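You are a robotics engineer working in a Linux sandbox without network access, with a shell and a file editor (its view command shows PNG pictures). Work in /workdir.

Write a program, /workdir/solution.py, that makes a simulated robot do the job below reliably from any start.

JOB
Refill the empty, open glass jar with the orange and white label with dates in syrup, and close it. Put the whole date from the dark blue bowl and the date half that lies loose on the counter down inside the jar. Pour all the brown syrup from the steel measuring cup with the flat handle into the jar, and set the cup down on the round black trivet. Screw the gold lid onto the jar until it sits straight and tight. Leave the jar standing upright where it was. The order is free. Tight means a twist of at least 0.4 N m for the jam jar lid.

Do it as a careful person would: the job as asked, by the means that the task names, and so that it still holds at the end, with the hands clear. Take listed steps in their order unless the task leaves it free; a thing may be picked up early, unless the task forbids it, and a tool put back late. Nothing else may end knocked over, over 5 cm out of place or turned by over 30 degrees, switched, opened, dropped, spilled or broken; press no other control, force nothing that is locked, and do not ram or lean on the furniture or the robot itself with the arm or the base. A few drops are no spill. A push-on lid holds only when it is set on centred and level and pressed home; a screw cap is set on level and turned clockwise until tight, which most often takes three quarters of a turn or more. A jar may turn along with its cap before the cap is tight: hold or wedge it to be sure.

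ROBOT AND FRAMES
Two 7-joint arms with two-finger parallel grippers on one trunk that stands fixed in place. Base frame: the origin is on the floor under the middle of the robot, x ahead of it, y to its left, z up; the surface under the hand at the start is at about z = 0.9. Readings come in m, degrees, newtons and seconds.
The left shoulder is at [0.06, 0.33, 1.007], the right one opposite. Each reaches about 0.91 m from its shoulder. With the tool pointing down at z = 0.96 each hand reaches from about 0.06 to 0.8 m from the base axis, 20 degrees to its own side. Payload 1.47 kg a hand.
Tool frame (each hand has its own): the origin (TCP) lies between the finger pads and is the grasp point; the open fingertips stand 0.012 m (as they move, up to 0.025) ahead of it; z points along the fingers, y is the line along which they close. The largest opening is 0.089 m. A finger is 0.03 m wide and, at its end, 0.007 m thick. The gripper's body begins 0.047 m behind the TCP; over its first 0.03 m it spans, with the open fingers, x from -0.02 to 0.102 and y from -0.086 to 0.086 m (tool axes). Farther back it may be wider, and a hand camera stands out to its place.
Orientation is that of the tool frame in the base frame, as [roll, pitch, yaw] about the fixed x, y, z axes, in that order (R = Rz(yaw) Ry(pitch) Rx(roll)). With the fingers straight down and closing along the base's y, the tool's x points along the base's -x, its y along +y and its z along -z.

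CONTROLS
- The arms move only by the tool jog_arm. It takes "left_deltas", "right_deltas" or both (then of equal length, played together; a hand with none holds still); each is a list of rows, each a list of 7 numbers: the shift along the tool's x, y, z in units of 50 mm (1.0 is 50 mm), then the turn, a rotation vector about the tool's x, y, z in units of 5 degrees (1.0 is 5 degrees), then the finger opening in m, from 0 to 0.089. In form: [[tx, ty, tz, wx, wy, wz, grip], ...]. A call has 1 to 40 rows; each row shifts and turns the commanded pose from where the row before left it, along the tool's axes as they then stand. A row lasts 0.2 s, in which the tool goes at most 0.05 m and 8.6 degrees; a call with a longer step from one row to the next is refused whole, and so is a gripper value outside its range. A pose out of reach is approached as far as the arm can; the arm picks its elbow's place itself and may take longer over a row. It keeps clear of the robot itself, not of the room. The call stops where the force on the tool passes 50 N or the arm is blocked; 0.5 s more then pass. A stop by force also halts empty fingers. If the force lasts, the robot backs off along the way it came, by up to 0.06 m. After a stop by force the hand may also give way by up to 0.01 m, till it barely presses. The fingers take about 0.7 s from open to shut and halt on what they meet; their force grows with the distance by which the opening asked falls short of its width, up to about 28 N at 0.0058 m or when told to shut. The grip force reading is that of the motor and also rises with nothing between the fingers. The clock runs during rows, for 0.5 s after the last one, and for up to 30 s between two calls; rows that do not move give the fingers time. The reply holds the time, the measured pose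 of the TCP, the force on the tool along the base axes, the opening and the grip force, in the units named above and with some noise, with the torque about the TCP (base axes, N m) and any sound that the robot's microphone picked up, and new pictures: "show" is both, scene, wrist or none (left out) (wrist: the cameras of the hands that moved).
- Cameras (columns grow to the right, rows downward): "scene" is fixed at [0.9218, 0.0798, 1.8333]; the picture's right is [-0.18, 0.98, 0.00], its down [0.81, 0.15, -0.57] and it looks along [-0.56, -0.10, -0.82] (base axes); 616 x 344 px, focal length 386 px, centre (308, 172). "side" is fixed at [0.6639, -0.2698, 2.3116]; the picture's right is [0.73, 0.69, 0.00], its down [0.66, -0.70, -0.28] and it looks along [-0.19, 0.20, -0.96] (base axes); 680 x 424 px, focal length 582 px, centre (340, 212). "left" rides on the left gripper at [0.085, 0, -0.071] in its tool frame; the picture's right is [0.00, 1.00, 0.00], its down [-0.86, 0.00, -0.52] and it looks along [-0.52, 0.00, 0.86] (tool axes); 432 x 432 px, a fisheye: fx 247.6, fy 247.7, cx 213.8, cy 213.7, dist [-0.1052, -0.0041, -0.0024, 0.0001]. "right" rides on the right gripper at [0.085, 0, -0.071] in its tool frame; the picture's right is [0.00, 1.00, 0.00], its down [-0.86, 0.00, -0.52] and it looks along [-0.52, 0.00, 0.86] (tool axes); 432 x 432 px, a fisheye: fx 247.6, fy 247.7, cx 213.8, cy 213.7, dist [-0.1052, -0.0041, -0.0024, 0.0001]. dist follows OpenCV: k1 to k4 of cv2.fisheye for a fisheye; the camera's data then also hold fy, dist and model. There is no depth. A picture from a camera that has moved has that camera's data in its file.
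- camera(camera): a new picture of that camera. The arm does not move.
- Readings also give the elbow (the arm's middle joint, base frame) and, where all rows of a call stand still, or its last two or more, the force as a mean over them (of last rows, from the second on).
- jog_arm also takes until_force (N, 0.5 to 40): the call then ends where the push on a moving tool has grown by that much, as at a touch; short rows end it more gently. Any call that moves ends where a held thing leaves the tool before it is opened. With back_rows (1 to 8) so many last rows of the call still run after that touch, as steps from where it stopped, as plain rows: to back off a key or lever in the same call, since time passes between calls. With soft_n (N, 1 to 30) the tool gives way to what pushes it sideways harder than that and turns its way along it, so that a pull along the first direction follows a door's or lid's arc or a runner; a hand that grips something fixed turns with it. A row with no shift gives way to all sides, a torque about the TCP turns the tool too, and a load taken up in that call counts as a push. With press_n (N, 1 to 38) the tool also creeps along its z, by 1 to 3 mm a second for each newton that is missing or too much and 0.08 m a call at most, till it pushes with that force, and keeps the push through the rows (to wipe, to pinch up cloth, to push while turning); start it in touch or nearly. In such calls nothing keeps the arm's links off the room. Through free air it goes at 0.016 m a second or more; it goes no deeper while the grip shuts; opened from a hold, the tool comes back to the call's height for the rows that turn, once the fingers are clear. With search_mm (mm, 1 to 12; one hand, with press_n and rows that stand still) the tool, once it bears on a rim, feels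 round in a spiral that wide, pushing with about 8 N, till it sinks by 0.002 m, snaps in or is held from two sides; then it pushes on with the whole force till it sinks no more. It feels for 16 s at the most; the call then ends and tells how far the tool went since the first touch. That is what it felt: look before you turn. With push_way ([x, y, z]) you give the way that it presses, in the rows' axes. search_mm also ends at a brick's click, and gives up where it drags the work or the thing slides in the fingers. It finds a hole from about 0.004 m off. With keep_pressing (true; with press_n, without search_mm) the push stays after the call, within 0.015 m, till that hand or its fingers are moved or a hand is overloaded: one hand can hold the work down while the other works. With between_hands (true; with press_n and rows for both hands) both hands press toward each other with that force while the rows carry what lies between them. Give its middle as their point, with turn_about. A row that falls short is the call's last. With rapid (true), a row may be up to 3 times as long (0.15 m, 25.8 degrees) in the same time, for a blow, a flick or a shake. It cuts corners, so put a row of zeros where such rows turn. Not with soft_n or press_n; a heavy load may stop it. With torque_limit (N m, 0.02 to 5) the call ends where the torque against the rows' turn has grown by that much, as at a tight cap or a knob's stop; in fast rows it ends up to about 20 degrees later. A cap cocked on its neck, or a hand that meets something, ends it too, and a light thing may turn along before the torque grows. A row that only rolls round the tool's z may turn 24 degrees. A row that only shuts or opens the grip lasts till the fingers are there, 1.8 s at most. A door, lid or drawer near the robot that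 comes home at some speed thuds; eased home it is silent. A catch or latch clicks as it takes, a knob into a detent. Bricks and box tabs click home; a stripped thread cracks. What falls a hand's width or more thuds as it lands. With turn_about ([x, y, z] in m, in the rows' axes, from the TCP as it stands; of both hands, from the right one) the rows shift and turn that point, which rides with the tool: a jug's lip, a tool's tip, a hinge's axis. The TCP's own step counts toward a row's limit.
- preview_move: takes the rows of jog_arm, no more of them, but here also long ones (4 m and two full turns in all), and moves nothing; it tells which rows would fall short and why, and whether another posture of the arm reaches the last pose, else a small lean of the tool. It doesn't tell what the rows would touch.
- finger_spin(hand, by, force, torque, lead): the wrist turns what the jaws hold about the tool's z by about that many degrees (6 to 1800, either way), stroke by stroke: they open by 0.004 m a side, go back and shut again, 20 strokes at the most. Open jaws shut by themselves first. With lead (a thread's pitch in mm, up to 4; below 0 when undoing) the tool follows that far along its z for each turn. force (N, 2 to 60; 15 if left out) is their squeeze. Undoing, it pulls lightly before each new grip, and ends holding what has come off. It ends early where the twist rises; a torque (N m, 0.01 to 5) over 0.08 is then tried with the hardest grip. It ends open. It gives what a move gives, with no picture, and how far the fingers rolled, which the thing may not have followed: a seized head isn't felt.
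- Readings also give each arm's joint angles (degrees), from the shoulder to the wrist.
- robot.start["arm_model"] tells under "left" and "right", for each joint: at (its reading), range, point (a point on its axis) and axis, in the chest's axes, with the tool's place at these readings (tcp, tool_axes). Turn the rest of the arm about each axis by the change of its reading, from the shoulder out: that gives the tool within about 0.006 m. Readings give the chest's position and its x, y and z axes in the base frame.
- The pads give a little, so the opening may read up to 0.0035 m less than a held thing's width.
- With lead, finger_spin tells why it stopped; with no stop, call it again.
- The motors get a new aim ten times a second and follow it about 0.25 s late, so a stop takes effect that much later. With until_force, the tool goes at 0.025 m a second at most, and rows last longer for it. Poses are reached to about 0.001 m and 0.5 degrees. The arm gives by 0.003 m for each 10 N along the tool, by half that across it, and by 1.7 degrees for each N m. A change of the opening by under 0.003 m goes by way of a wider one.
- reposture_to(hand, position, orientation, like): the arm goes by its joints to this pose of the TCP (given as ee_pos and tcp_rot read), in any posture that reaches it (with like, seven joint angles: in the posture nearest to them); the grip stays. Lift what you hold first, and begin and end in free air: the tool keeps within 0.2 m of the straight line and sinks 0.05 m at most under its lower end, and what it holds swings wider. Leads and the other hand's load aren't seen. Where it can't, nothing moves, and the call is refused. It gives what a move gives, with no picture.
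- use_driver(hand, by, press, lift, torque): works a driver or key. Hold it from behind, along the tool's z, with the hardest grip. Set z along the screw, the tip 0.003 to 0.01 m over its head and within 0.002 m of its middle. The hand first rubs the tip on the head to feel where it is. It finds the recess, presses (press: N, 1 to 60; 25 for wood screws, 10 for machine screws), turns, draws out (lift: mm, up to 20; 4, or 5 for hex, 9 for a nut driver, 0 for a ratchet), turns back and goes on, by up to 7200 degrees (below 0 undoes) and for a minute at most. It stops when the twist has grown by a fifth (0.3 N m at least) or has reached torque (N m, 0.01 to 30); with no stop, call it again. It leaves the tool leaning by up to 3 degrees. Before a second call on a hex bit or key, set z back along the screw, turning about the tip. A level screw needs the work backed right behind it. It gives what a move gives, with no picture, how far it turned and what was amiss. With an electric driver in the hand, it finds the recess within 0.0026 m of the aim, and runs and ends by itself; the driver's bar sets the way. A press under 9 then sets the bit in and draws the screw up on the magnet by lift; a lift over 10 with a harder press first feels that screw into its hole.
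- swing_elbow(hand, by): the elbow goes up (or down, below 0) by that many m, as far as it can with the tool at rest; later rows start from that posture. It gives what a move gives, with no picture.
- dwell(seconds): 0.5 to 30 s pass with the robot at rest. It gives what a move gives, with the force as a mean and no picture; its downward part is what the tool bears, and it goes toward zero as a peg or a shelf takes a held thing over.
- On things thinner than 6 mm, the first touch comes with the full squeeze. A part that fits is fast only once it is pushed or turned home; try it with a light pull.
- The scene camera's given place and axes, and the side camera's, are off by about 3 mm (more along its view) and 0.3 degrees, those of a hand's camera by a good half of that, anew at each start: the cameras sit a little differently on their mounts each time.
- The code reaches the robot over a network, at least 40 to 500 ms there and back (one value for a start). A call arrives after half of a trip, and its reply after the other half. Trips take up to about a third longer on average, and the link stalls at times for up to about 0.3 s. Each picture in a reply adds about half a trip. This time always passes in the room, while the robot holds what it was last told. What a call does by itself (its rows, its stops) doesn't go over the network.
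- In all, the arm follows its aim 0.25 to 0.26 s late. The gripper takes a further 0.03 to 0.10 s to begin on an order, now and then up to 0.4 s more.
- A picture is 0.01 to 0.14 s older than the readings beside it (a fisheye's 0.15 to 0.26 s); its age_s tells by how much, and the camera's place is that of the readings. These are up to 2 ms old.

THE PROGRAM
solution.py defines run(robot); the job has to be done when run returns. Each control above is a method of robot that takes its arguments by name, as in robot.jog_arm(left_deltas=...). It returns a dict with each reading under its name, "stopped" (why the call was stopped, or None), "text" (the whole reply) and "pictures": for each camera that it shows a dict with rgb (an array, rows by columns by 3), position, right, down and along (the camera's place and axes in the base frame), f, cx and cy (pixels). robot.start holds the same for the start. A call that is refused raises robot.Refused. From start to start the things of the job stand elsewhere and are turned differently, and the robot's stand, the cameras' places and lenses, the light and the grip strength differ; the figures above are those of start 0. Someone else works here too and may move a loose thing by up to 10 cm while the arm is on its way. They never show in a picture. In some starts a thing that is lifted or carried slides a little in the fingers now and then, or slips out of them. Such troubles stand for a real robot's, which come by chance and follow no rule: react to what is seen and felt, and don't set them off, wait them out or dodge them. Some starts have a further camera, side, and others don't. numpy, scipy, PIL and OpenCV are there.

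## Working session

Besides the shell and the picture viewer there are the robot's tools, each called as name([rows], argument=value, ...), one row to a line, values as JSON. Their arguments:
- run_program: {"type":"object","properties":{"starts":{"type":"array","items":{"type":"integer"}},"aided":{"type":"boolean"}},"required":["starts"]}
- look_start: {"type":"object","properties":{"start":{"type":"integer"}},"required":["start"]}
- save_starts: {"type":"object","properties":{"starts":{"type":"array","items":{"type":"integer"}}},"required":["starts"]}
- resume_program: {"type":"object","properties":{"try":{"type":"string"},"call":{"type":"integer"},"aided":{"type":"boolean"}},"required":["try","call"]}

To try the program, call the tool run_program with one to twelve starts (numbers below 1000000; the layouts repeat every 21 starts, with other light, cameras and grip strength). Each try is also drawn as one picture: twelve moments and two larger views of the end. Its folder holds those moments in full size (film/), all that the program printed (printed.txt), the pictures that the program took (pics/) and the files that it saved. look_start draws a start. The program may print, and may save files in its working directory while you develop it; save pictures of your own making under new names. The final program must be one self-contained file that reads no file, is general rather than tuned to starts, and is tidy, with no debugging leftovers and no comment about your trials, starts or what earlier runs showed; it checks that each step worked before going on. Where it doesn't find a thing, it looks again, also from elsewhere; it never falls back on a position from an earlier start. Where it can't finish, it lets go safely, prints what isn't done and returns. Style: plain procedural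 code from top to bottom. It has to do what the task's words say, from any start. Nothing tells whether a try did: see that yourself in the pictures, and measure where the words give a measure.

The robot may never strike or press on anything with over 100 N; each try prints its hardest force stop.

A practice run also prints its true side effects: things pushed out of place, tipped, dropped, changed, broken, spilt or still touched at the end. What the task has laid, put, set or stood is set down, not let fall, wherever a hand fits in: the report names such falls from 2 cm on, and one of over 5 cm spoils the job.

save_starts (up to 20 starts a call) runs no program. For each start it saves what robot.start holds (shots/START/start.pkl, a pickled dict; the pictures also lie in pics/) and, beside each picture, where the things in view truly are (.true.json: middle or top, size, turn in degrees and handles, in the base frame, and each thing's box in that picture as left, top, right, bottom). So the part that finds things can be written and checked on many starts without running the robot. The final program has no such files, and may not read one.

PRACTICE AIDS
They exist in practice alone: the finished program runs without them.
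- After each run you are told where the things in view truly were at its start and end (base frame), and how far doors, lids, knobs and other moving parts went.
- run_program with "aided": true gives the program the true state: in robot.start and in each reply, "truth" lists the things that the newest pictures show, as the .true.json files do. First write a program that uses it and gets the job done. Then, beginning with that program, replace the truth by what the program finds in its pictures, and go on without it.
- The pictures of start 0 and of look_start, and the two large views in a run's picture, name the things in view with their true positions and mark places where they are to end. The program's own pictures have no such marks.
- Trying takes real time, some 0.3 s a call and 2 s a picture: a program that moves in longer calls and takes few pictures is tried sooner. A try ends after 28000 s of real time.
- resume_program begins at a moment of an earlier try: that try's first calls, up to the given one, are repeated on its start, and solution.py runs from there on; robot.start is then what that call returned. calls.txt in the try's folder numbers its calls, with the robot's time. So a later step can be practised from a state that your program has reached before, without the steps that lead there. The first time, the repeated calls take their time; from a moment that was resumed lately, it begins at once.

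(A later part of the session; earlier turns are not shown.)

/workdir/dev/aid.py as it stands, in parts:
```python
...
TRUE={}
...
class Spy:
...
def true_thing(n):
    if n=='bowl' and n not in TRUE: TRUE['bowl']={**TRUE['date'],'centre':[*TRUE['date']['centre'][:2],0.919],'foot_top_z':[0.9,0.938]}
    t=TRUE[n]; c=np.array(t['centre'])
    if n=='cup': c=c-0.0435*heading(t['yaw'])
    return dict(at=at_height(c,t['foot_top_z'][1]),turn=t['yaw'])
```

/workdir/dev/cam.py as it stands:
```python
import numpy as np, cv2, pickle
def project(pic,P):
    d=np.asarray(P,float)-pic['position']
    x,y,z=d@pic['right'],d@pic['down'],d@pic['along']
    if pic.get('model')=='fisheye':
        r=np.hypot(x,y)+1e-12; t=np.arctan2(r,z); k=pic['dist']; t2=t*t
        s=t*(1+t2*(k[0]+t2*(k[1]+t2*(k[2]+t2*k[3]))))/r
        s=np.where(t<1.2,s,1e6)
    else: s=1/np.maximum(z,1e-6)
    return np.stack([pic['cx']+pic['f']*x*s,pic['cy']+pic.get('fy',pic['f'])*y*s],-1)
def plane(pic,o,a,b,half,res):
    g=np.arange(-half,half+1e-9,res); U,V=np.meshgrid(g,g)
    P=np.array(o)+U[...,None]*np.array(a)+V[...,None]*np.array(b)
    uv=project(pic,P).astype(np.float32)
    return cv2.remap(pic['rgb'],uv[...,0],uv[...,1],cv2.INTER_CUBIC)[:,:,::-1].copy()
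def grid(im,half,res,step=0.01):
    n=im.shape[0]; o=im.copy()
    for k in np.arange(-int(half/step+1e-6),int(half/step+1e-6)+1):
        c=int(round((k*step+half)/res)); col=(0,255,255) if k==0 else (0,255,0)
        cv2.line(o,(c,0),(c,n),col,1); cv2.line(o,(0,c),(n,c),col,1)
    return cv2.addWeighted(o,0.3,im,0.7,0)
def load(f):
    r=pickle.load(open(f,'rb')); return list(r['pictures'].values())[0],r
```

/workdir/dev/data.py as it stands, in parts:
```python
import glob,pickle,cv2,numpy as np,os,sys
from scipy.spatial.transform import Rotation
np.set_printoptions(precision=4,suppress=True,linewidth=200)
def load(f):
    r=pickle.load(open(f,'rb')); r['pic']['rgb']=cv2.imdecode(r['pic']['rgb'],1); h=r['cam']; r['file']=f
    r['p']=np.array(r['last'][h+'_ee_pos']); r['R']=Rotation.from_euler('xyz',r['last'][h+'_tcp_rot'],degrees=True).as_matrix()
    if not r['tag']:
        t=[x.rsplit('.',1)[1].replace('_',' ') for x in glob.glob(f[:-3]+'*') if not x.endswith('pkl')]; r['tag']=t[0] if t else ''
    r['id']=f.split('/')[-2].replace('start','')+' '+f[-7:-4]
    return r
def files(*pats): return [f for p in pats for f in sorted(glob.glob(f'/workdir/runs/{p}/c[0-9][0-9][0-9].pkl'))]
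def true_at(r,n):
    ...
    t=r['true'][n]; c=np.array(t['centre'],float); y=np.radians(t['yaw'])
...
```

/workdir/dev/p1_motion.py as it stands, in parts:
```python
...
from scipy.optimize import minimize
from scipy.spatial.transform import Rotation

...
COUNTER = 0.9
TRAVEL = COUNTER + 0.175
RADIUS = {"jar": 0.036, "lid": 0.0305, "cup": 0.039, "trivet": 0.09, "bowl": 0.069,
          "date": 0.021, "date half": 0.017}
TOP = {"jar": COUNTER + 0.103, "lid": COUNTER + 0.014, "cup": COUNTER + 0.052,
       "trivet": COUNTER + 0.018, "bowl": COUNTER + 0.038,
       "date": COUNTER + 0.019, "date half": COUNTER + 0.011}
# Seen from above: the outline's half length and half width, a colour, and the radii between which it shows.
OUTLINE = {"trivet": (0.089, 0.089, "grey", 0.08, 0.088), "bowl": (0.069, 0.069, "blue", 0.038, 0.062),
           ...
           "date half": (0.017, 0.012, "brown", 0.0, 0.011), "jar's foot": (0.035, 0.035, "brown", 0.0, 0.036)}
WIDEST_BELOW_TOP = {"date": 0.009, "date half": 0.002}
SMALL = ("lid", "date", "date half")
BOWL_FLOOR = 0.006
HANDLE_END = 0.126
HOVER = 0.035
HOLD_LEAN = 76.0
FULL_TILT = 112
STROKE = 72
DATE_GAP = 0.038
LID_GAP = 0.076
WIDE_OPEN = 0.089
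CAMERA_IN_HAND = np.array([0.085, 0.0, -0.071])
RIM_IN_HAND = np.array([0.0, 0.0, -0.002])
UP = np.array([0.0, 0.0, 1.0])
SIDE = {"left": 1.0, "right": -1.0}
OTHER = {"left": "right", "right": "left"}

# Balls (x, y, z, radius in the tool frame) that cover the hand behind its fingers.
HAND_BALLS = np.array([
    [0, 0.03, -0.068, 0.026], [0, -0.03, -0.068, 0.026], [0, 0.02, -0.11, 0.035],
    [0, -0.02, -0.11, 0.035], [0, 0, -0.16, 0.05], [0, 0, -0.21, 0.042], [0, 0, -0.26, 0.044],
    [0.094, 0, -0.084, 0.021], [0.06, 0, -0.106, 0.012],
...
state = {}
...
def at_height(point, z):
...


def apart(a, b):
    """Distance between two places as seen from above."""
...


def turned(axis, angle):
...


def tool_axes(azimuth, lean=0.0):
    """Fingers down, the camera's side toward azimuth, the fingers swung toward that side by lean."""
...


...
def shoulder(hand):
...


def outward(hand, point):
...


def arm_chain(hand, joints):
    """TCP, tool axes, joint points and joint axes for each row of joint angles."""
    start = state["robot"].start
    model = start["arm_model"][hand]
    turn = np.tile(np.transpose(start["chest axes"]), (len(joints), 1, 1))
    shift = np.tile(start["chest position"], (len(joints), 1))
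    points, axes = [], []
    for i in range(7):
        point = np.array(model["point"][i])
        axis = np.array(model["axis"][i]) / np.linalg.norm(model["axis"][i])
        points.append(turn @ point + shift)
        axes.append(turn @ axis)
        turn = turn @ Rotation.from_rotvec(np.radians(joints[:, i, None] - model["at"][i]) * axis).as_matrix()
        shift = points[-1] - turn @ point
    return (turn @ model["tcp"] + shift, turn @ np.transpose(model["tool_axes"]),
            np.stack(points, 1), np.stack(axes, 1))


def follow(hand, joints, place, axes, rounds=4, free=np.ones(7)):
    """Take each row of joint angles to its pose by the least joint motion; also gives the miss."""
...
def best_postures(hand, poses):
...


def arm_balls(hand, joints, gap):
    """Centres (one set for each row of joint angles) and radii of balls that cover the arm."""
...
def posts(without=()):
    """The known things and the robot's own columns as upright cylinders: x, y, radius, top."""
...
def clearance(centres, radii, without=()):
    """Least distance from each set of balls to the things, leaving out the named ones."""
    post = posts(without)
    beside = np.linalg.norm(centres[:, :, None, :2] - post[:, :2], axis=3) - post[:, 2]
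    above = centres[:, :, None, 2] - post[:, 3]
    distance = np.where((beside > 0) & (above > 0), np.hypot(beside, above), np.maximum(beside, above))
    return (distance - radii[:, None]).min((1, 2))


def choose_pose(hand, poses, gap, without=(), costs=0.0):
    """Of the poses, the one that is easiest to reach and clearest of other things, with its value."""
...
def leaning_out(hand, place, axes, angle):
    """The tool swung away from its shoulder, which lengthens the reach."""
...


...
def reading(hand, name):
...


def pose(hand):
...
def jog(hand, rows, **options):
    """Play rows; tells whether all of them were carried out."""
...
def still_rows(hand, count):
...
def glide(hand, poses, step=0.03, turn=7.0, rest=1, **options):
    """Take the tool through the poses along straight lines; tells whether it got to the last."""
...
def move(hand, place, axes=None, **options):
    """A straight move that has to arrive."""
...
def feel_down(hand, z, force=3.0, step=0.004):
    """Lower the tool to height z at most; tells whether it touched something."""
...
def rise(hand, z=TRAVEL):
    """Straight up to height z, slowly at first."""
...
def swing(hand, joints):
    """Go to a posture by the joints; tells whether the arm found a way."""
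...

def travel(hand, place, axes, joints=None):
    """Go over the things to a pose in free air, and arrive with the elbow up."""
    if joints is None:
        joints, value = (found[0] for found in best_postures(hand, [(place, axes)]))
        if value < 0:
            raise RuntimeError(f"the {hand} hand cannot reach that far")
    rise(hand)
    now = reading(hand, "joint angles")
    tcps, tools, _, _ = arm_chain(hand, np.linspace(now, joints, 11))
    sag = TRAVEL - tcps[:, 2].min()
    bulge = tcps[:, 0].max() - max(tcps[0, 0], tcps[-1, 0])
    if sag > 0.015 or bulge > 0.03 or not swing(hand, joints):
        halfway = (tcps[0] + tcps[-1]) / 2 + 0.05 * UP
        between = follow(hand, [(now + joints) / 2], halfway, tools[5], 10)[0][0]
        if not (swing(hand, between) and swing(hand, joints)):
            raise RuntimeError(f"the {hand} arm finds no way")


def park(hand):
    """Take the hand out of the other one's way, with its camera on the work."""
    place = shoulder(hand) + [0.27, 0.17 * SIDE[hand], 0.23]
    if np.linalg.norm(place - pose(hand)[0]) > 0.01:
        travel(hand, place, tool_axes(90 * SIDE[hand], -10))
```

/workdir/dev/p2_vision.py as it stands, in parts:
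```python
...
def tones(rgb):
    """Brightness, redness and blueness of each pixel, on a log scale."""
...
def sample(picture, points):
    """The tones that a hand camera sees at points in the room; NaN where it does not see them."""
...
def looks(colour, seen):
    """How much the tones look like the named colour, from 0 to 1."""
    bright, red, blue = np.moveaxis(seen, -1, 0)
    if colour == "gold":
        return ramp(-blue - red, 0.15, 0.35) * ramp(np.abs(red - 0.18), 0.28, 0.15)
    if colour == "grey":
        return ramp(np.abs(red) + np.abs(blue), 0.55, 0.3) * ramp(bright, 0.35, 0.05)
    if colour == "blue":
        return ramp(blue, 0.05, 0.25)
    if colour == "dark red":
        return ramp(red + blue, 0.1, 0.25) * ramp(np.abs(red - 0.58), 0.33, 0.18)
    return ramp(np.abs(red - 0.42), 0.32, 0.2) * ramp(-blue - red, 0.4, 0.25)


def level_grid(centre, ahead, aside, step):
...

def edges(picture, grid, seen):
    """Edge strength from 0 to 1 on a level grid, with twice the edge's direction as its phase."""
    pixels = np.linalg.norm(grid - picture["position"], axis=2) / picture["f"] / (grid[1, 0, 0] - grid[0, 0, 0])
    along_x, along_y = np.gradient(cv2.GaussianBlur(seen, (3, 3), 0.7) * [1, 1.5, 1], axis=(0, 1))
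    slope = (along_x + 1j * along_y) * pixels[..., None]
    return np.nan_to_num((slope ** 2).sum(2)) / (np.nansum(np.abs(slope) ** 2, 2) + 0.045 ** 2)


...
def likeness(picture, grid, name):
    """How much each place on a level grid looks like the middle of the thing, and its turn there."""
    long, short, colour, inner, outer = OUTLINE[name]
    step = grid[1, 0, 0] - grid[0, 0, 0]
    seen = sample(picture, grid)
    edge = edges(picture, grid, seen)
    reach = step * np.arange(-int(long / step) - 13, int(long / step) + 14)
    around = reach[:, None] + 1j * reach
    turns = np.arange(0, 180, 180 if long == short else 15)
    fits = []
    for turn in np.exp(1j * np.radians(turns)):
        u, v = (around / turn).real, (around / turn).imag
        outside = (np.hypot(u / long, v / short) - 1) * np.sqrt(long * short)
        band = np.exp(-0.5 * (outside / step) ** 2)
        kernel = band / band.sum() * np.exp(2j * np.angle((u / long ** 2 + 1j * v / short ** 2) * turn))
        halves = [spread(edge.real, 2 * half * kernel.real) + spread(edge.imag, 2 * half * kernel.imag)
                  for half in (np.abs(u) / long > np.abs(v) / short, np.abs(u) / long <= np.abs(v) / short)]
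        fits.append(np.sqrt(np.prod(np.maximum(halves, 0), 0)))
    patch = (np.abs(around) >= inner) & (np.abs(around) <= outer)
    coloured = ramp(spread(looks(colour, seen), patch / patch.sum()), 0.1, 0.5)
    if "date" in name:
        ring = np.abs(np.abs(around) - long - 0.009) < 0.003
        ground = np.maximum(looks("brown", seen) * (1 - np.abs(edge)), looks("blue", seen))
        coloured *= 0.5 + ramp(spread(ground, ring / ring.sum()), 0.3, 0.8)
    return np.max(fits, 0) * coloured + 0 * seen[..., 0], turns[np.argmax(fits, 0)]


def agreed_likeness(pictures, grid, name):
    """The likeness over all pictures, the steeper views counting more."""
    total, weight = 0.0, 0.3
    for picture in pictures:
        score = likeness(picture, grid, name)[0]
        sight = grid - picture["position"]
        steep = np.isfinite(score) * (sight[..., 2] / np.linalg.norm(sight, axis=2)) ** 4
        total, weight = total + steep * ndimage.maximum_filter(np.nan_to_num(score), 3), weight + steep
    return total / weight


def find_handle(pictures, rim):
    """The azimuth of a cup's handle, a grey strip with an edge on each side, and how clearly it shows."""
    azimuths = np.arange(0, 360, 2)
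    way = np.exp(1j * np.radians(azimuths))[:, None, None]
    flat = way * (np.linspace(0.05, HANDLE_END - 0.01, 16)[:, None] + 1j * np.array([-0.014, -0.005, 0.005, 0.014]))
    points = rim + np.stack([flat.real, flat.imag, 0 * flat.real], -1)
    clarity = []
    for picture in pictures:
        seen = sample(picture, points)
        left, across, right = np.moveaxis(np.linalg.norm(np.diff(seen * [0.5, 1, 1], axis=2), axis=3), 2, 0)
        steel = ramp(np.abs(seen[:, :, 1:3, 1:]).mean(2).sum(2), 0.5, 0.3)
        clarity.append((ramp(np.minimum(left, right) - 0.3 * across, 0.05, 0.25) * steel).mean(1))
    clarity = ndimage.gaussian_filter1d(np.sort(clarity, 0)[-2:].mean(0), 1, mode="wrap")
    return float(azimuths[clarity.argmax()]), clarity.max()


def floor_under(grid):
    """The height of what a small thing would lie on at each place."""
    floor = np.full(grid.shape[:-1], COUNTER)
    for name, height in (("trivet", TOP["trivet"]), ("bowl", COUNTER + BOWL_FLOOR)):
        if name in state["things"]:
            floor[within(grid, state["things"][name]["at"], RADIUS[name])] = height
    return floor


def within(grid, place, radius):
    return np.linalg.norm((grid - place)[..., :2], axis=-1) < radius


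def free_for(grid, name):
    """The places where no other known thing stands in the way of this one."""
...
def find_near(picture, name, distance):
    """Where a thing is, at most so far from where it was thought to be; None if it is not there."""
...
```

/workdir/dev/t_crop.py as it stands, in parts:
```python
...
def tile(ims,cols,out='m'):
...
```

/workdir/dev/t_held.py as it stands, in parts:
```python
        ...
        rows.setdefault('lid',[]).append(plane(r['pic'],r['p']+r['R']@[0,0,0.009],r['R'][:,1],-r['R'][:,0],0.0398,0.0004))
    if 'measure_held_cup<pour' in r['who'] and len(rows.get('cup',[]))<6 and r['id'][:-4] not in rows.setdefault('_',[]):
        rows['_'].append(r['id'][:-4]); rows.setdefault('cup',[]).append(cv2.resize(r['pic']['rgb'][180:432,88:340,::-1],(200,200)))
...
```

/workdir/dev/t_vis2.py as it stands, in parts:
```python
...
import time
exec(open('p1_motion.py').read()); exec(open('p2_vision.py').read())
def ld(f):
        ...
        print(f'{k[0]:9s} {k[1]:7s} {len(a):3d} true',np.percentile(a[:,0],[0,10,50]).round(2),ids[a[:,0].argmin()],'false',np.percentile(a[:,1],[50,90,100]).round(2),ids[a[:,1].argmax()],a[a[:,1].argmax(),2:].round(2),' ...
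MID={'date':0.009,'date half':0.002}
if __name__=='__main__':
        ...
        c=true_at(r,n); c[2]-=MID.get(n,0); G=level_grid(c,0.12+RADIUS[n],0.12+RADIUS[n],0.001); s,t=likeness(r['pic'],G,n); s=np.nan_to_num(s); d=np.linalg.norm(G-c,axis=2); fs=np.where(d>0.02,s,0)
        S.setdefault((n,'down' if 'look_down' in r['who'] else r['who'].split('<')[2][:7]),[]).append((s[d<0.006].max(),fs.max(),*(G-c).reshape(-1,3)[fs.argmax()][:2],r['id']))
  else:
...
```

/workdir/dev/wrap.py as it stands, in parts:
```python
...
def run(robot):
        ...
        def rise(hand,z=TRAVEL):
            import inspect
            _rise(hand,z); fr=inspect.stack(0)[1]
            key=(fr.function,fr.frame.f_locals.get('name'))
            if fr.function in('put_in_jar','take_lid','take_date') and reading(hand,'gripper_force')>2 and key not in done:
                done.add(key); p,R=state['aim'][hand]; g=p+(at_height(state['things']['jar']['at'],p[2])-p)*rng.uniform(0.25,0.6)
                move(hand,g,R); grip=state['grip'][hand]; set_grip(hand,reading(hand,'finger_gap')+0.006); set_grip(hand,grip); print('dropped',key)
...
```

View /workdir/pics/m.png

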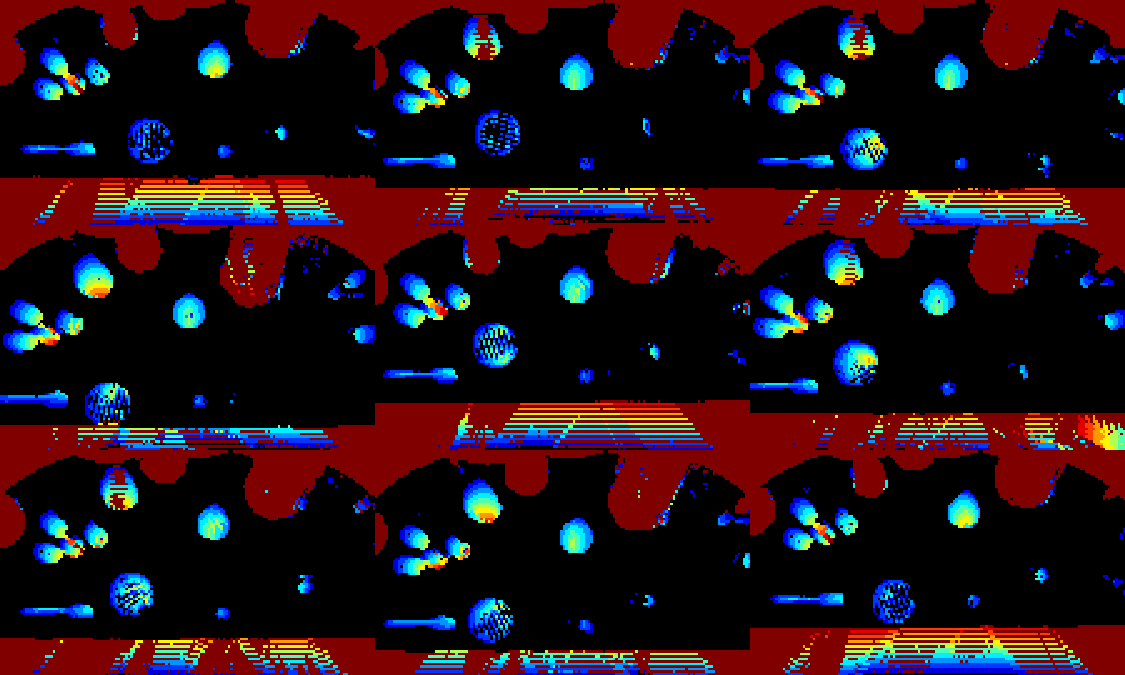

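```bash
cd /workdir/dev; cat > t_injar.py <<'E'
from t_vis2 import *
from t_crop import tile,plane
S={}; ims=[]; cups=[]
for f in files('011*','012*','013*','014*'):
    r=ld(f)
    if r['tag']=='jar' and 'look_down' in r['who'] and 'put_in_jar' in r['who']:
        c=true_at(r,'jar'); inside={n:apart(true_at(r,n),c)<0.03 and true_at(r,n)[2]<1 for n in('date half','date')}; sc=[]
        for n in inside:
            state['things']={n:dict(at=at_height(c,TOP[n]+0.004),turn=0)}; sc.append(find_near(r['pic'],n,0.022)['score'])
        G=level_grid(at_height(c,0.912),0.03,0.03,0.001); seen=sample(r['pic'],G); m=within(G,c,0.026)
        sc+= [np.abs(edges(r['pic'],G,seen))[m].mean(),looks('dark red',seen)[m].mean()]
        S.setdefault(tuple(inside.values()),[]).append((sc,plane(r['pic'],at_height(c,0.912),[0,-1,0],[-1,0,0],0.0396,0.0008)))
    if 'measure_held_cup<pour' in r['who'] and f.split('/')[-2]>'013' and r['true']['cup']['tilt']<10 and apart(r['p'],true_at(r,'jar'))<0.06:
        cups.append(cv2.resize(r['pic']['rgb'][180:400,104:324,::-1],(100,100)))
for k,v in S.items(): print(k,len(v)); print(np.percentile([x[0] for x in v],[0,10,50,90,100],axis=0).T.round(2))
tile([x[1] for k in S if len(S[k])>=12 for x in S[k][-12:]]+cups,12)
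E
python3 t_injar.py
```

```text
(False, False) 19
[[0.14 0.21 0.25 0.28 0.3 ]
 [0.   0.   0.   0.   0.  ]
 [0.08 0.09 0.12 0.15 0.22]
 [0.   0.   0.   0.   0.  ]]
(np.True_, False) 33
[[0.28 0.3  0.39 0.47 0.56]
 [0.   0.   0.   0.13 0.2 ]
 [0.27 0.3  0.39 0.44 0.49]
 [0.   0.   0.01 0.05 0.06]]
(np.True_, np.True_) 12
[[0.27 0.27 0.31 0.35 0.45]
 [0.3  0.31 0.36 0.5  0.52]
 [0.53 0.54 0.57 0.63 0.66]
 [0.2  0.23 0.27 0.35 0.37]]
(False, np.True_) 1
[[0.55 0.55 0.55 0.55 0.55]
 [0.66 0.66 0.66 0.66 0.66]
 [0.45 0.45 0.45 0.45 0.45]
 [0.31 0.31 0.31 0.31 0.31]]
```

View /workdir/pics/m.png

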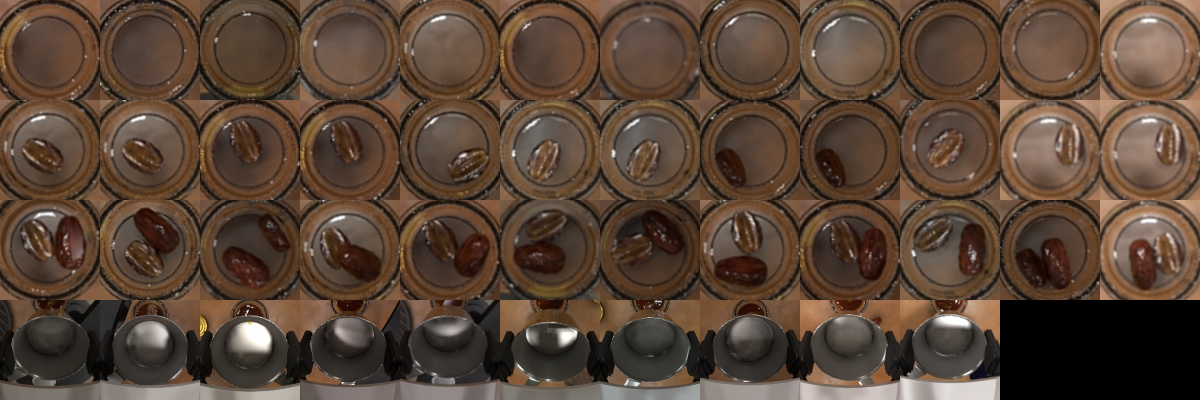

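```bash
cd /workdir/dev; cat > e9.py <<'E'
def run(robot):
    robot=Spy(robot); h='left'
    state.update(robot=robot, reply=robot.start, things={}, grip={h:0.0}); state['aim']={h:pose(h)}
    move(h,at_height(pose(h)[0],1.06))
    for n,rot,f in (('date half',turned([1,0,0],0),3),('date half',turned([0,1,0],30),3),('date half',turned([0,1,0],30),5),('lid',turned([0,1,0],30),3)):
        robot.camera(camera=h); c=true_thing(n)['at']; R=rot@tool_axes(-90); p=c-0.025*R[:,2]
        move(h,at_height(p,1.06),R); move(h,p+0.015*UP,R); feel_down(h,p[2]-0.008,force=2,step=0.002); q=pose(h)[0]
        glide(h,[(q+[0.035,0,0],R)],step=0.004,press_n=f,push_way=(R.T@-UP).tolist()); e=pose(h)[0]
        move(h,at_height(e,1.06)); robot.camera(camera=h)
        print(n,f,(q-p).round(4),(e-q).round(4),(true_thing(n)['at']-c).round(3),TRUE[n]['tilt'])
E
cat p1_motion.py aid.py e9.py > ../solution.py
```

```text
(no output)
```

resume_program(try="013_start1", call=32, aided=true)

```text
start 1: the program crashed; ended at 62 s after 7 calls; force stops 0; side effects: none; picture: runs/018_start1/film.png
truly, at the start (base frame, m): date middle [0.743, -0.108, 0.916], turned -90.0 degrees; orange marmalade jar middle [0.328, -0.02, 0.951], turned -32.0 degrees; date half middle [0.489, -0.144, 0.906], turned 143.0 degrees; measuring cup middle [0.418, -0.363, 0.926], turned -158.0 degrees; trivet middle [0.43, 0.148, 0.909], turned 3.0 degrees; jam jar lid middle [0.39, -0.15, 0.907], turned -90.0 degrees
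truly, at the end (base frame, m): date middle [0.743, -0.108, 0.916], turned -90.0 degrees; orange marmalade jar middle [0.328, -0.02, 0.951], turned -32.0 degrees; date half middle [0.519, -0.146, 0.906], turned 144.0 degrees; measuring cup middle [0.418, -0.363, 0.926], turned -158.0 degrees; trivet middle [0.43, 0.148, 0.909], turned 3.0 degrees; jam jar lid middle [0.39, -0.15, 0.907], turned -90.0 degrees; date bowl middle [0.743, -0.108, 0.919], turned -90.0 degrees; steam key middle [0.759, -0.387, 1.032], slid to -0.0 (shut 0.0, open 0.002); pressure key middle [0.759, -0.387, 1.053], slid to -0.0 (shut 0.0, open 0.002); stop key middle [0.759, -0.387, 1.004], slid to -0.0 (shut 0.0, open 0.002); apple piece middle [0.815, -0.326, 1.047], turned -58.0 degrees; apple piece middle [0.852, -0.295, 1.05], turned -147.0 degrees; apple piece middle [0.877, -0.281, 1.048], turned -123.0 degrees; minutes dial middle [0.769, -0.425, 0.976], turned to 0.0 degrees (shut 0.0, open 270.0); apple piece middle [0.851, -0.344, 1.055], turned -113.0 degrees; apple piece middle [0.834, -0.376, 1.057], turned 129.0 degrees
truly, parts that move: pressure key slides from 0 (shut) to 2 (open) mm: -0 at the start, -0 to -0 on the way, -0 at the end; steam key slides from 0 (shut) to 2 (open) mm: -0 at the start, -0 to -0 on the way, -0 at the end; stop key slides from 0 (shut) to 2 (open) mm: -0 at the start, -0 to -0 on the way, -0 at the end; simmer key slides from 0 (shut) to 2 (open) mm: -0 at the start, -0 to -0 on the way, -0 at the end; minutes dial turns from 0 (shut) to 270 (open) degrees: 0 at the start, 0 to 0 on the way, 0 at the end; warm key slides from 0 (shut) to 2 (open) mm: -0 at the start, -0 to -0 on the way, -0 at the end
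Traceback (most recent call last):
  File "solution.py", line 385, in run
    move(h,at_height(e,1.06)); robot.camera(camera=h)
    ~~~~^^^^^^^^^^^^^^^^^^^^^
  File "solution.py", line 263, in move
    raise RuntimeError(f"the {hand} hand did not get where it should")
RuntimeError: the left hand did not get where it should
```

```bash
cd /workdir/dev; tail -4 ../runs/018_start1/log.txt | cut -c1-400
```

```text
4 move l t54.9 p[0.4886 -0.1430 0.9513] r[179.9 0.0 -90.3] F[-0 0 -0] T[0.04 0.02 0.00] g0.0 20.4 q[42 36 9 70 -5 74 -40]  
5 feel_down l t57.7 p[0.4891 -0.1435 0.9351] r[-180.0 0.0 -90.3] F[1 -0 0] T[0.00 0.02 -0.03] g0.0 18.6 q[42 36 9 72 -6 72 -40] stopped in row 11 (left hand): the force on the tool changed by as much as was asked; the commanded pose now lies on the row's line, as far along as the tool got 
6  l t60.4 p[0.5240 -0.1431 0.9350] r[179.9 -0.1 -89.8] F[-1 -0 2] T[0.00 0.02 0.01] g0.0 19.7 q[41 42 9 62 -6 76 -42]  
7 move l t62.1 p[0.5228 -0.1420 1.0417] r[-179.9 -0.2 -89.8] F[-0 0 1] T[0.03 -0.04 0.03] g0.0 20.9 q[44 52 6 26 -5 101 -43] left hand out of reach, approached as far as the arm can: row 5 (row 5: the arm is stretched; short by 0.018 m and 0.0 degrees) 
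```

```bash
cd /workdir/dev; mkdir -p old; cp p*.py old/; python3 - <<'E'
s=open('p1_motion.py').read()
s=s.replace('''from scipy.spatial.transform''','''from scipy.spatial import KDTree
from scipy.spatial.transform''')
a=s.index('# Seen from above'); b=s.index('CAMERA_IN_HAND =')
s=s[:a]+'''WIDEST_BELOW_TOP = {"date": 0.009, "date half": 0.002}
LID_SEATED = TOP["jar"] + 0.007
BOWL_FLOOR = COUNTER + 0.006
HANDLE_END = 0.126
DATES = ("date", "date half")
CARRIED = ("cup", "lid") + DATES
# Seen from above: the outline's half length and half width, a colour, and the radii between which it shows.
OUTLINE = {"trivet": (0.089, 0.089, "grey", 0.08, 0.088), "bowl": (0.069, 0.069, "blue", 0.038, 0.062),
           "cup": (0.039, 0.039, "grey", 0.031, 0.037), "lid": (0.03, 0.03, "gold", 0.0, 0.027),
           "jar": (0.0255, 0.0255, "brown", 0.0, 0.036), "jar's foot": (0.035, 0.035, "brown", 0.0, 0.036),
           "date": (0.021, 0.012, "dark red", 0.0, 0.01), "date half": (0.017, 0.012, "brown", 0.0, 0.011)}
LEAST_LIKENESS = {"trivet": 0.3, "bowl": 0.35, "cup": 0.2, "lid": 0.3, "jar": 0.18, "date": 0.3, "date half": 0.25}

WIDE_OPEN = 0.089
OPENING = {"date": 0.038, "date half": 0.038, "lid": 0.076, "cup": WIDE_OPEN}
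HOVER = 0.035
LID_BELOW_TCP = 0.008
HOLD_LEAN = 76
FULL_TILT = 112
STROKE = 72
'''+s[b:]
s=s.replace('''    """Least distance from each set of balls to the things, leaving out the named ones."""''','''    """Least distance from each set of balls to the clutter and the things, leaving out the named ones."""''')
s=s.replace('''    return (distance - radii[:, None]).min((1, 2))
''','''    clutter = state["clutter"].query(centres, distance_upper_bound=0.15)[0] - 0.007
    return (np.minimum(distance.min(2), clutter) - radii).min(1)
''')
a=s.index('def travel('); b=s.index('def park(')
s=s[:a]+'''def room_on_way(hand, stops):
    """How much room the arm has on its way through some postures, counting no more than it needs."""
    joints = np.concatenate([np.linspace(start, end, 9) for start, end in zip(stops, stops[1:])])
    sag = TRAVEL - arm_chain(hand, joints)[0][:, 2].min()
    return min(clearance(*arm_balls(hand, joints, state["grip"][hand])).min(), 0.035 - sag, 0.02)


def travel(hand, place, axes, joints=None):
    """Go over the things to a pose in free air, and arrive with the elbow up."""
    if joints is None:
        joints, value = (found[0] for found in best_postures(hand, [(place, axes)]))
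        if value < 0:
            raise RuntimeError(f"the {hand} hand cannot reach that far")
    rise(hand)
    now = reading(hand, "joint angles")
    tcps, tools, _, _ = arm_chain(hand, np.linspace(now, joints, 3))
    halfway = (tcps[0] + tcps[2]) / 2 + np.outer([0.05, 0.1], UP)
    between, miss = follow(hand, [(now + joints) / 2] * 2, halfway, tools[1], 10)
    ways = [[now, joints]] + [[now, stop, joints] for stop in between[miss < 0.002]]
    for way in sorted(ways, key=lambda stops: -room_on_way(hand, stops)):
        if all(swing(hand, stop) for stop in way[1:]):
            return
    raise RuntimeError(f"the {hand} arm finds no way")


'''+s[b:]
s=s.replace('''    """Take the hand out of the other one's way, with its camera on the work."""''','''    """Take the hand out of the other one's way."""''')
s=s.replace('''def arm_chain(''','''def nearer_hand(point):
    return min(SIDE, key=lambda hand: apart(point, shoulder(hand)))


def arm_chain(''')
open('p1_motion.py','w').write(s)

s=open('p2_vision.py').read()
s=s[:s.index('def agreed_likeness')].replace('''    if "date" in name:''','''    if name in DATES + ("jar's foot",):''').replace('''def edges(''','''def within(grid, place, radius):
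    return np.linalg.norm((grid - place)[..., :2], axis=-1) < radius


def edges(''')+'''def agreed_likeness(pictures, grid, name):
    """The likeness and the turn over all pictures, the steeper views counting more."""
    total, weight, direction = 0.0, 0.3, 0j
    for picture in pictures:
        score, turn = likeness(picture, grid, name)
        sight = grid - picture["position"]
        steep = np.isfinite(score) * (sight[..., 2] / np.linalg.norm(sight, axis=2)) ** 4
        share = steep * ndimage.maximum_filter(np.nan_to_num(score), 3)
        total, weight, direction = total + share, weight + steep, direction + share * np.exp(2j * np.radians(turn))
    return total / weight, np.angle(direction, deg=True) / 2


'''+s[s.index('def find_handle'):s.index('def floor_under')]+'''def search_grid(name, centre, ahead, aside, step):
    """Where the outline of a thing would be: on the counter or, for what is carried, on the trivet or in the bowl."""
    grid = level_grid(at_height(centre, TOP[name] - WIDEST_BELOW_TOP.get(name, 0)), ahead, aside, step)
    for carrier, floor in (("trivet", TOP["trivet"]), ("bowl", BOWL_FLOOR)):
        if name in CARRIED and carrier in state["things"]:
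            grid[within(grid, state["things"][carrier]["at"], RADIUS[carrier]), 2] += floor - COUNTER
    return grid


def free_for(grid, name):
    """The places where no other known thing stands in the way of this one."""
    free = np.ones(grid.shape[:-1], bool)
    for other, thing in state["things"].items():
        pair = {name, other}
        stackable = pair == {"lid", "jar"} or (pair & {"trivet", "bowl"} and pair & set(CARRIED))
        if other != name and not stackable:
            free &= ~within(grid, thing["at"], OUTLINE[other][1] + OUTLINE[name][1])
    return free


def find_anywhere(pictures, name, top=None):
    """The likeliest place of a thing on the whole counter, or None."""
    grid = search_grid(name, [0.52, 0.0], 0.38, 0.62, 0.002)
    if top:
        grid[..., 2] = top
    score, turns = agreed_likeness(pictures, grid, name)
    if name == "jar":
        foot = grid - (TOP["jar"] - COUNTER - 0.003) * UP
        score = np.sqrt(score * agreed_likeness(pictures, foot, "jar's foot")[0])
    score *= free_for(grid, name)
    found = []
    for _ in range(4):
        best = np.unravel_index(score.argmax(), score.shape)
        at = grid[best] + WIDEST_BELOW_TOP.get(name, 0) * UP
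        turn, clarity = find_handle(pictures, at) if name == "cup" else (turns[best], 1.0)
        found.append({"at": at, "turn": turn, "likeness": score[best] * clarity})
        score[within(grid, at, 0.05)] = 0
    thing = max(found, key=lambda candidate: candidate["likeness"])
    return thing if thing["likeness"] > LEAST_LIKENESS[name] else None


def ring_sharpness(picture, centre, radius, angle_step):
    """How well the edges near a radius line up with level circles round a centre."""
    flat = np.outer(np.exp(1j * np.radians(np.arange(0, 360, angle_step))), radius + np.arange(-0.004, 0.005, 0.0004))
    slope = np.nan_to_num(np.diff(sample(picture, centre + np.dstack([flat.real, flat.imag, 0 * flat.real])), axis=1))
    slope /= np.sqrt(1 + (slope ** 2).sum(2, keepdims=True) / 0.08 ** 2)
    return (slope.mean(0) ** 2).sum()


def exact_centre(picture, rough, radius):
    """The middle of a round thing's top, to a fraction of a pixel."""
    start = max(level_grid(rough, 0.007, 0.007, 0.0008).reshape(-1, 3),
                key=lambda place: ring_sharpness(picture, place, radius, 8))
    shift = minimize(lambda change: -ring_sharpness(picture, start + [*change, 0], radius, 3), np.zeros(2),
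                     method="Nelder-Mead", options={"initial_simplex": 0.0007 * np.eye(3, 2), "xatol": 2e-5}).x
    return start + [*shift, 0]


def find_near(picture, name):
    """Where a thing is in one picture, within 6 cm of where it was thought to be, or None."""
    below = WIDEST_BELOW_TOP.get(name, 0) * UP
    centre = state["things"][name]["at"] - below
    grid = level_grid(centre, RADIUS[name] + 0.075, RADIUS[name] + 0.075, 0.001)
    score, turns = likeness(picture, grid, name)
    score = np.nan_to_num(score) * within(grid, centre, 0.06) * free_for(grid, name)
    best = np.unravel_index(score.argmax(), score.shape)
    if score[best] < LEAST_LIKENESS[name]:
        return None
    at = exact_centre(picture, grid[best], OUTLINE[name][0]) if name in ("jar", "lid", "cup") else grid[best] + below
    return {"at": at, "turn": find_handle([picture], at)[0] if name == "cup" else turns[best], "likeness": score[best]}


def find_clutter(pictures):
    """Points that fill all else on the counter: a point is free once a camera sees bare wood through it."""
    grid = level_grid(np.array([0.55, 0.0, COUNTER]), 0.45, 0.75, 0.01)
    points = grid + np.arange(0, 0.23, 0.02)[:, None, None, None] * UP
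    free = np.zeros(points.shape[:-1], bool)
    for picture in pictures:
        seen = sample(picture, points)
        wood = np.median(seen[0][looks("brown", seen[0]) > 0.5], axis=0)
        free |= (np.abs(seen - wood) < [0.5, 0.16, 0.2]).all(-1)
    front_edge = np.argmax(free[0].mean(1) > 0.75)
    free[0, :front_edge + 3] = True
    for x, y, radius, _ in posts():
        free[0] |= within(grid, [x, y, 0], radius + 0.035)
    free[0] = ~ndimage.binary_opening(~free[0], np.ones((2, 2)))
    return KDTree(points[np.cumsum(free, 0) == 0])


def jar_contents(picture):
    """A measure that grows with each date on the jar's floor, seen from straight above."""
    floor = at_height(state["things"]["jar"]["at"], COUNTER + 0.012)
    grid = level_grid(floor, 0.03, 0.03, 0.001)
    seen = sample(picture, grid)
    return (np.abs(edges(picture, grid, seen)) + looks("dark red", seen))[within(grid, floor, 0.026)].mean()


def syrup_share(picture, rim):
    """The share of the view into the cup that is brown."""
    grid = level_grid(rim, 0.031, 0.031, 0.001)
    _, red, blue = sample(picture, grid[within(grid, rim, 0.031)]).T
    return np.mean(red - blue > 0.6)
'''
open('p2_vision.py','w').write(s)
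E
cat > p2b_looking.py <<'E'


# ---------------------------------------------------------------- looking

def take_picture(hand):
    picture = dict(state["robot"].camera(camera=hand)["pictures"][hand])
    place, axes = pose(hand)
    picture["position"] = place + axes @ state["mount"][hand]
    picture["tones"] = tones(picture["rgb"])
    state["picture"] = picture
    return picture


def overview(shift):
    """Pictures of the whole counter from six places high above it."""
    pictures = []
    for hand, side in SIDE.items():
        park(OTHER[hand])
        for ahead, aside, lean in ((0.44, 0.29, 24), (0.36 - 0.1 * side, 0.02, 17 - 7 * side), (0.27, 0.24, 10)):
            travel(hand, np.array([ahead, side * aside, COUNTER + 0.31]) + shift, tool_axes(0, lean))
            jog(hand, still_rows(hand, 1))
            pictures.append(take_picture(hand))
    return pictures


def survey():
    """Find all things afresh, looking again from other places while one is missing."""
    wanted = [name for name in LEAST_LIKENESS if name not in state["in jar"]]
    things = {}
    for shift in ([0, 0, 0], [0.05, 0.06, -0.05], [0.03, -0.06, -0.07]):
        pictures = overview(shift)
        state["things"] = things
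        for name in wanted:
            thing = things.get(name) or find_anywhere(pictures, name)
            if name == "lid" and not thing:
                thing = find_anywhere(pictures, name, LID_SEATED)
                if thing:
                    things["jar"] = {"at": at_height(thing["at"], TOP["jar"])}
            if thing:
                things[name] = thing
        state["clutter"] = find_clutter(pictures)
        if len(things) == len(wanted):
            return
    missing = [name for name in ("trivet", "cup", "lid", "jar") if name not in things]
    if missing:
        raise RuntimeError(f"the {missing[0]} is nowhere to be seen")


def camera_over(hand, place, azimuth):
    """Bring the hand's camera straight above a place, turned about as asked."""
    poses, costs = [], []
    for turn in np.arange(-160, 181, 20):
        for lean in (0, 12, 24):
            axes = leaning_out(hand, place, tool_axes(azimuth + turn), lean)
            poses.append((at_height(place - axes @ CAMERA_IN_HAND, TRAVEL), axes))
            costs.append(0.25 * abs(turn) + 0.6 * lean)
    (tcp, axes), value = choose_pose(hand, poses, state["grip"][hand], costs=np.array(costs))
    if not np.isfinite(value):
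        raise RuntimeError(f"the {hand} camera cannot get there")
    travel(hand, tcp, axes)
    jog(hand, still_rows(hand, 2))


def look_down(hand, name, azimuth=None):
    """Measure a thing from straight above, following it if it has been moved a little."""
    for _ in range(4):
        at = state["things"][name]["at"]
        camera_over(hand, at, outward(hand, at) if azimuth is None else azimuth)
        seen = find_near(take_picture(hand), name)
        if seen is None:
            break
        state["things"][name] = seen
        if apart(seen["at"], at) < 0.012:
            return seen
    raise RuntimeError(f"the {name} is not where it was")


def confirm_unmoved(hand, name):
    """A last look, from where the hand is, before it goes to a thing."""
    seen = find_near(take_picture(hand), name)
    if seen is None or apart(seen["at"], state["things"][name]["at"]) > 0.012:
        raise RuntimeError(f"the {name} has moved")


def calibrate(hand):
    """Learn how the camera sits on its mount from two opposite views of the lid."""
    park(OTHER[hand])
    views = []
    for turn in (-80, 80):
        at = look_down(hand, "lid", outward(hand, state["things"]["lid"]["at"]) + turn)["at"]
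        views.append((at[:2], pose(hand)[1][:2, :2]))
    offset = np.linalg.lstsq(views[0][1] - views[1][1], views[1][0] - views[0][0], rcond=None)[0]
    if np.linalg.norm(offset) > 0.008:
        raise RuntimeError(f"the views of the {hand} camera do not agree")
    state["mount"][hand] = state["mount"][hand] + [*offset, 0]
E
cat > t_near.py <<'E'
from t_vis2 import *
S={}; 
for k in LEAST_LIKENESS: LEAST_LIKENESS[k]=0
for f in files(*sys.argv[1:]):
    r=ld(f); n=r['tag']
    if 'measure_held_cup' in r['who'] and r['id']>'013' and r['true']['cup']['tilt']<10: print(round(syrup_share(r['pic'],r['p']+r['R']@RIM_IN_HAND),2),end=' ')
    if 'hold_jar' in r['who']: n='lid'
    if not n or (n=='jar' and (true_at(r,'lid')[2]>1.0 and true_at(r,'lid')[2]<1.02 or r['true']['jar']['tilt']>5)) or ('hold_jar' in r['who'] and r['id']<'013'): continue
    state['things']={m:dict(at=true_at(r,m),turn=0) for m in TOP if m==n or (m in r['true'] and true_at(r,m)[2]<1.02 and not (m in DATES and apart(true_at(r,m),true_at(r,'jar'))<0.036))}
    c=true_at(r,n); state['things'][n]=dict(at=c+[0.0033,-0.0021,0],turn=0); t=find_near(r['pic'],n)
    e=r['R'].T@(t['at']-c)*1000; da=(t['turn']-r['true'][n]['yaw']+(180 if n=='cup' else 90))%(360 if n=='cup' else 180)-(180 if n=='cup' else 90)
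    if 'hold_jar' in r['who']: e=e[::-1]
    S.setdefault((f.split('/')[-2],r['cam']),[]).append((n,'down' if 'look_down' in r['who'] else r['who'].split('<')[2],e[:2],da,t['likeness'],r['id']))
T={}; print()
for k,v in S.items():
    b=[x[2] for x in v if x[0]=='lid' and x[1]=='down'][:2]
    if len(b)<2: continue
    b=np.mean(b,0)
    for n,down,e,da,sc,i in v: T.setdefault((n,down),[]).append((*(e-b),da,sc,i))
for k in sorted(T):
    a=np.array([x[:4] for x in T[k]]); w=np.linalg.norm(a[:,:2],axis=1).argmax()
    print(k,len(a),'mean',a[:,:2].mean(0).round(2),'sd',a[:,:2].std(0).round(2),'worst',a[w,:2].round(1),T[k][w][4],'turn',np.abs(a[:,2]).max().round() if k[0] in('cup','date','date half') else '','score',np.sort(a[:,3])[:2].round(2),T[k][a[:,3].argmin()][4])
E
sed -i 's/F=find_anywhere(\[r\[.pic.\] for r in rs\[i:i+k\]\],n); c=true_at(r,n)/c=true_at(r,n); P=[r["pic"] for r in rs[i:i+k]]; LEAST_LIKENESS[n]=-1; F=[find_anywhere(P,n)]; _ff=free_for; free_for=lambda g,m:_ff(g,m)\&~within(g,c,0.03); F.append(find_anywhere(P,n)); free_for=_ff/' t_surv.py
(python3 t_surv.py '015*' '014*' > /tmp/surv.txt 2>&1 &) ; python3 t_near.py '011*' '012*' '013*' '014*'
```

```text
0.34 0.39 0.0 0.54 0.57 0.0 0.66 0.68 0.0 0.42 0.39 0.0 0.35 0.38 0.0 0.53 0.47 0.0 0.29 0.34 0.0 0.57 0.55 0.0 0.37 0.43 0.0 0.28 0.33 0.0 
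('cup', 'down') 30 mean [-1.18  0.11] sd [0.64 0.51] worst [-2.9  0.7] 012_6 121 turn 1.0 score [0.54 0.56] 011_0 116
('cup', 'take_cup') 15 mean [-0.79 -0.09] sd [1.46 0.77] worst [ 3.3 -0.9] 014_5012 156 turn 67.0 score [0.45 0.55] 011_0 087
('date', 'down') 25 mean [-0.73  0.35] sd [0.7  1.09] worst [-1.9  2.6] 014_4045 128 turn 7.0 score [0.38 0.38] 012_3 058
('date', 'reach_around') 23 mean [ 0.33 -0.49] sd [2.87 0.6 ] worst [8.3 0.2] 014_3011 128 turn 8.0 score [0.4  0.51] 013_4 064
('date half', 'down') 25 mean [-0.26 -0.07] sd [1.14 0.72] worst [-2.9 -0.7] 013_6 034 turn 20.0 score [0.29 0.45] 014_23 065
('date half', 'reach_around') 24 mean [0.64 0.09] sd [2.27 0.59] worst [-4.1  0.5] 011_0 036 turn 10.0 score [0.27 0.54] 014_23 069
('jar', 'down') 94 mean [-0.14  0.23] sd [0.25 0.25] worst [-1.1 -0.9] 012_4 121 turn  score [0.57 0.62] 012_4 121
('jar', 'pour_syrup') 10 mean [0.09 0.13] sd [0.57 0.22] worst [-1.1  0. ] 013_6 106 turn  score [0.53 0.54] 013_4 100
('jar', 'put_in_jar') 33 mean [9.2  0.11] sd [7.98 0.35] worst [18.3  0.4] 014_5012 079 turn  score [0.41 0.42] 013_6 080
('lid', 'down') 106 mean [0.   0.02] sd [0.42 0.43] worst [-0.6  1.4] 014_1030 246 turn  score [0.36 0.49] 014_5012 240
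('lid', 'hold_jar') 9 mean [-1.77  0.11] sd [2.2  0.61] worst [-5.2 -0.8] 014_3011 255 turn  score [0.61 0.67] 014_1030 253
('lid', 'reach_around') 20 mean [1.11 0.05] sd [2.18 0.77] worst [ 5.3 -0.6] 014_5012 191 turn  score [0.54 0.55] 014_5012 191
('trivet', 'pour_syrup') 10 mean [ 0.95 -0.02] sd [0.83 0.4 ] worst [2.2 0.2] 014_5012 178 turn  score [0.42 0.48] 014_3011 182
```

```bash
cd /workdir/dev; cat > t_why.py <<'E'
from t_vis2 import *
from t_crop import tile,plane
ims=[]
for a in sys.argv[1:]:
    run,k,n=a.split(':'); n=n.replace('_',' '); r=ld(f'/workdir/runs/{run}/c{int(k):03d}.pkl'); c=true_at(r,n)-WIDEST_BELOW_TOP.get(n,0)*UP
    G=level_grid(c,0.05,0.05,0.001); seen=sample(r['pic'],G); ring=within(G,c,OUTLINE[n][0]+0.012)&~within(G,c,OUTLINE[n][0]+0.006)
    print(a,'in',np.nanmedian(seen[within(G,c,0.01)],0).round(2),'ring',np.nanmedian(seen[ring],0).round(2),looks(OUTLINE[n][2],seen)[within(G,c,OUTLINE[n][4])].mean().round(2))
    ims.append(plane(r['pic'],c,[0,-1,0],[-1,0,0],0.05,0.0005))
tile(ims,len(ims))
E
python3 t_why.py 012_start3:58:date 013_start4:64:date 014_start23:65:date_half 014_start5012:240:lid; sleep 200; cat /tmp/surv.txt
```

```text
012_start3:58:date in [-0.43  0.5  -0.19] ring [ 0.49  0.01 -0.02] 0.85
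013_start4:64:date in [-0.89  0.63 -0.24] ring [-1.69  0.07  0.08] 0.76
014_start23:65:date_half in [-0.09  0.31 -0.41] ring [-0.33  0.04 -0.03] 0.88
014_start5012:240:lid in [ 0.66  0.02 -0.49] ring [ 0.08  0.27 -0.26] 0.6
Traceback (most recent call last):
  File "/workdir/dev/t_surv.py", line 13, in <module>
    S.setdefault((n,str(k)),[]).append((ok[0]['score'] if ok else 0,bad[0]['score'],*bad[0]['at'][:2],r['id']))
                                        ~~~~~^^^^^^^^^
KeyError: 'score'
```

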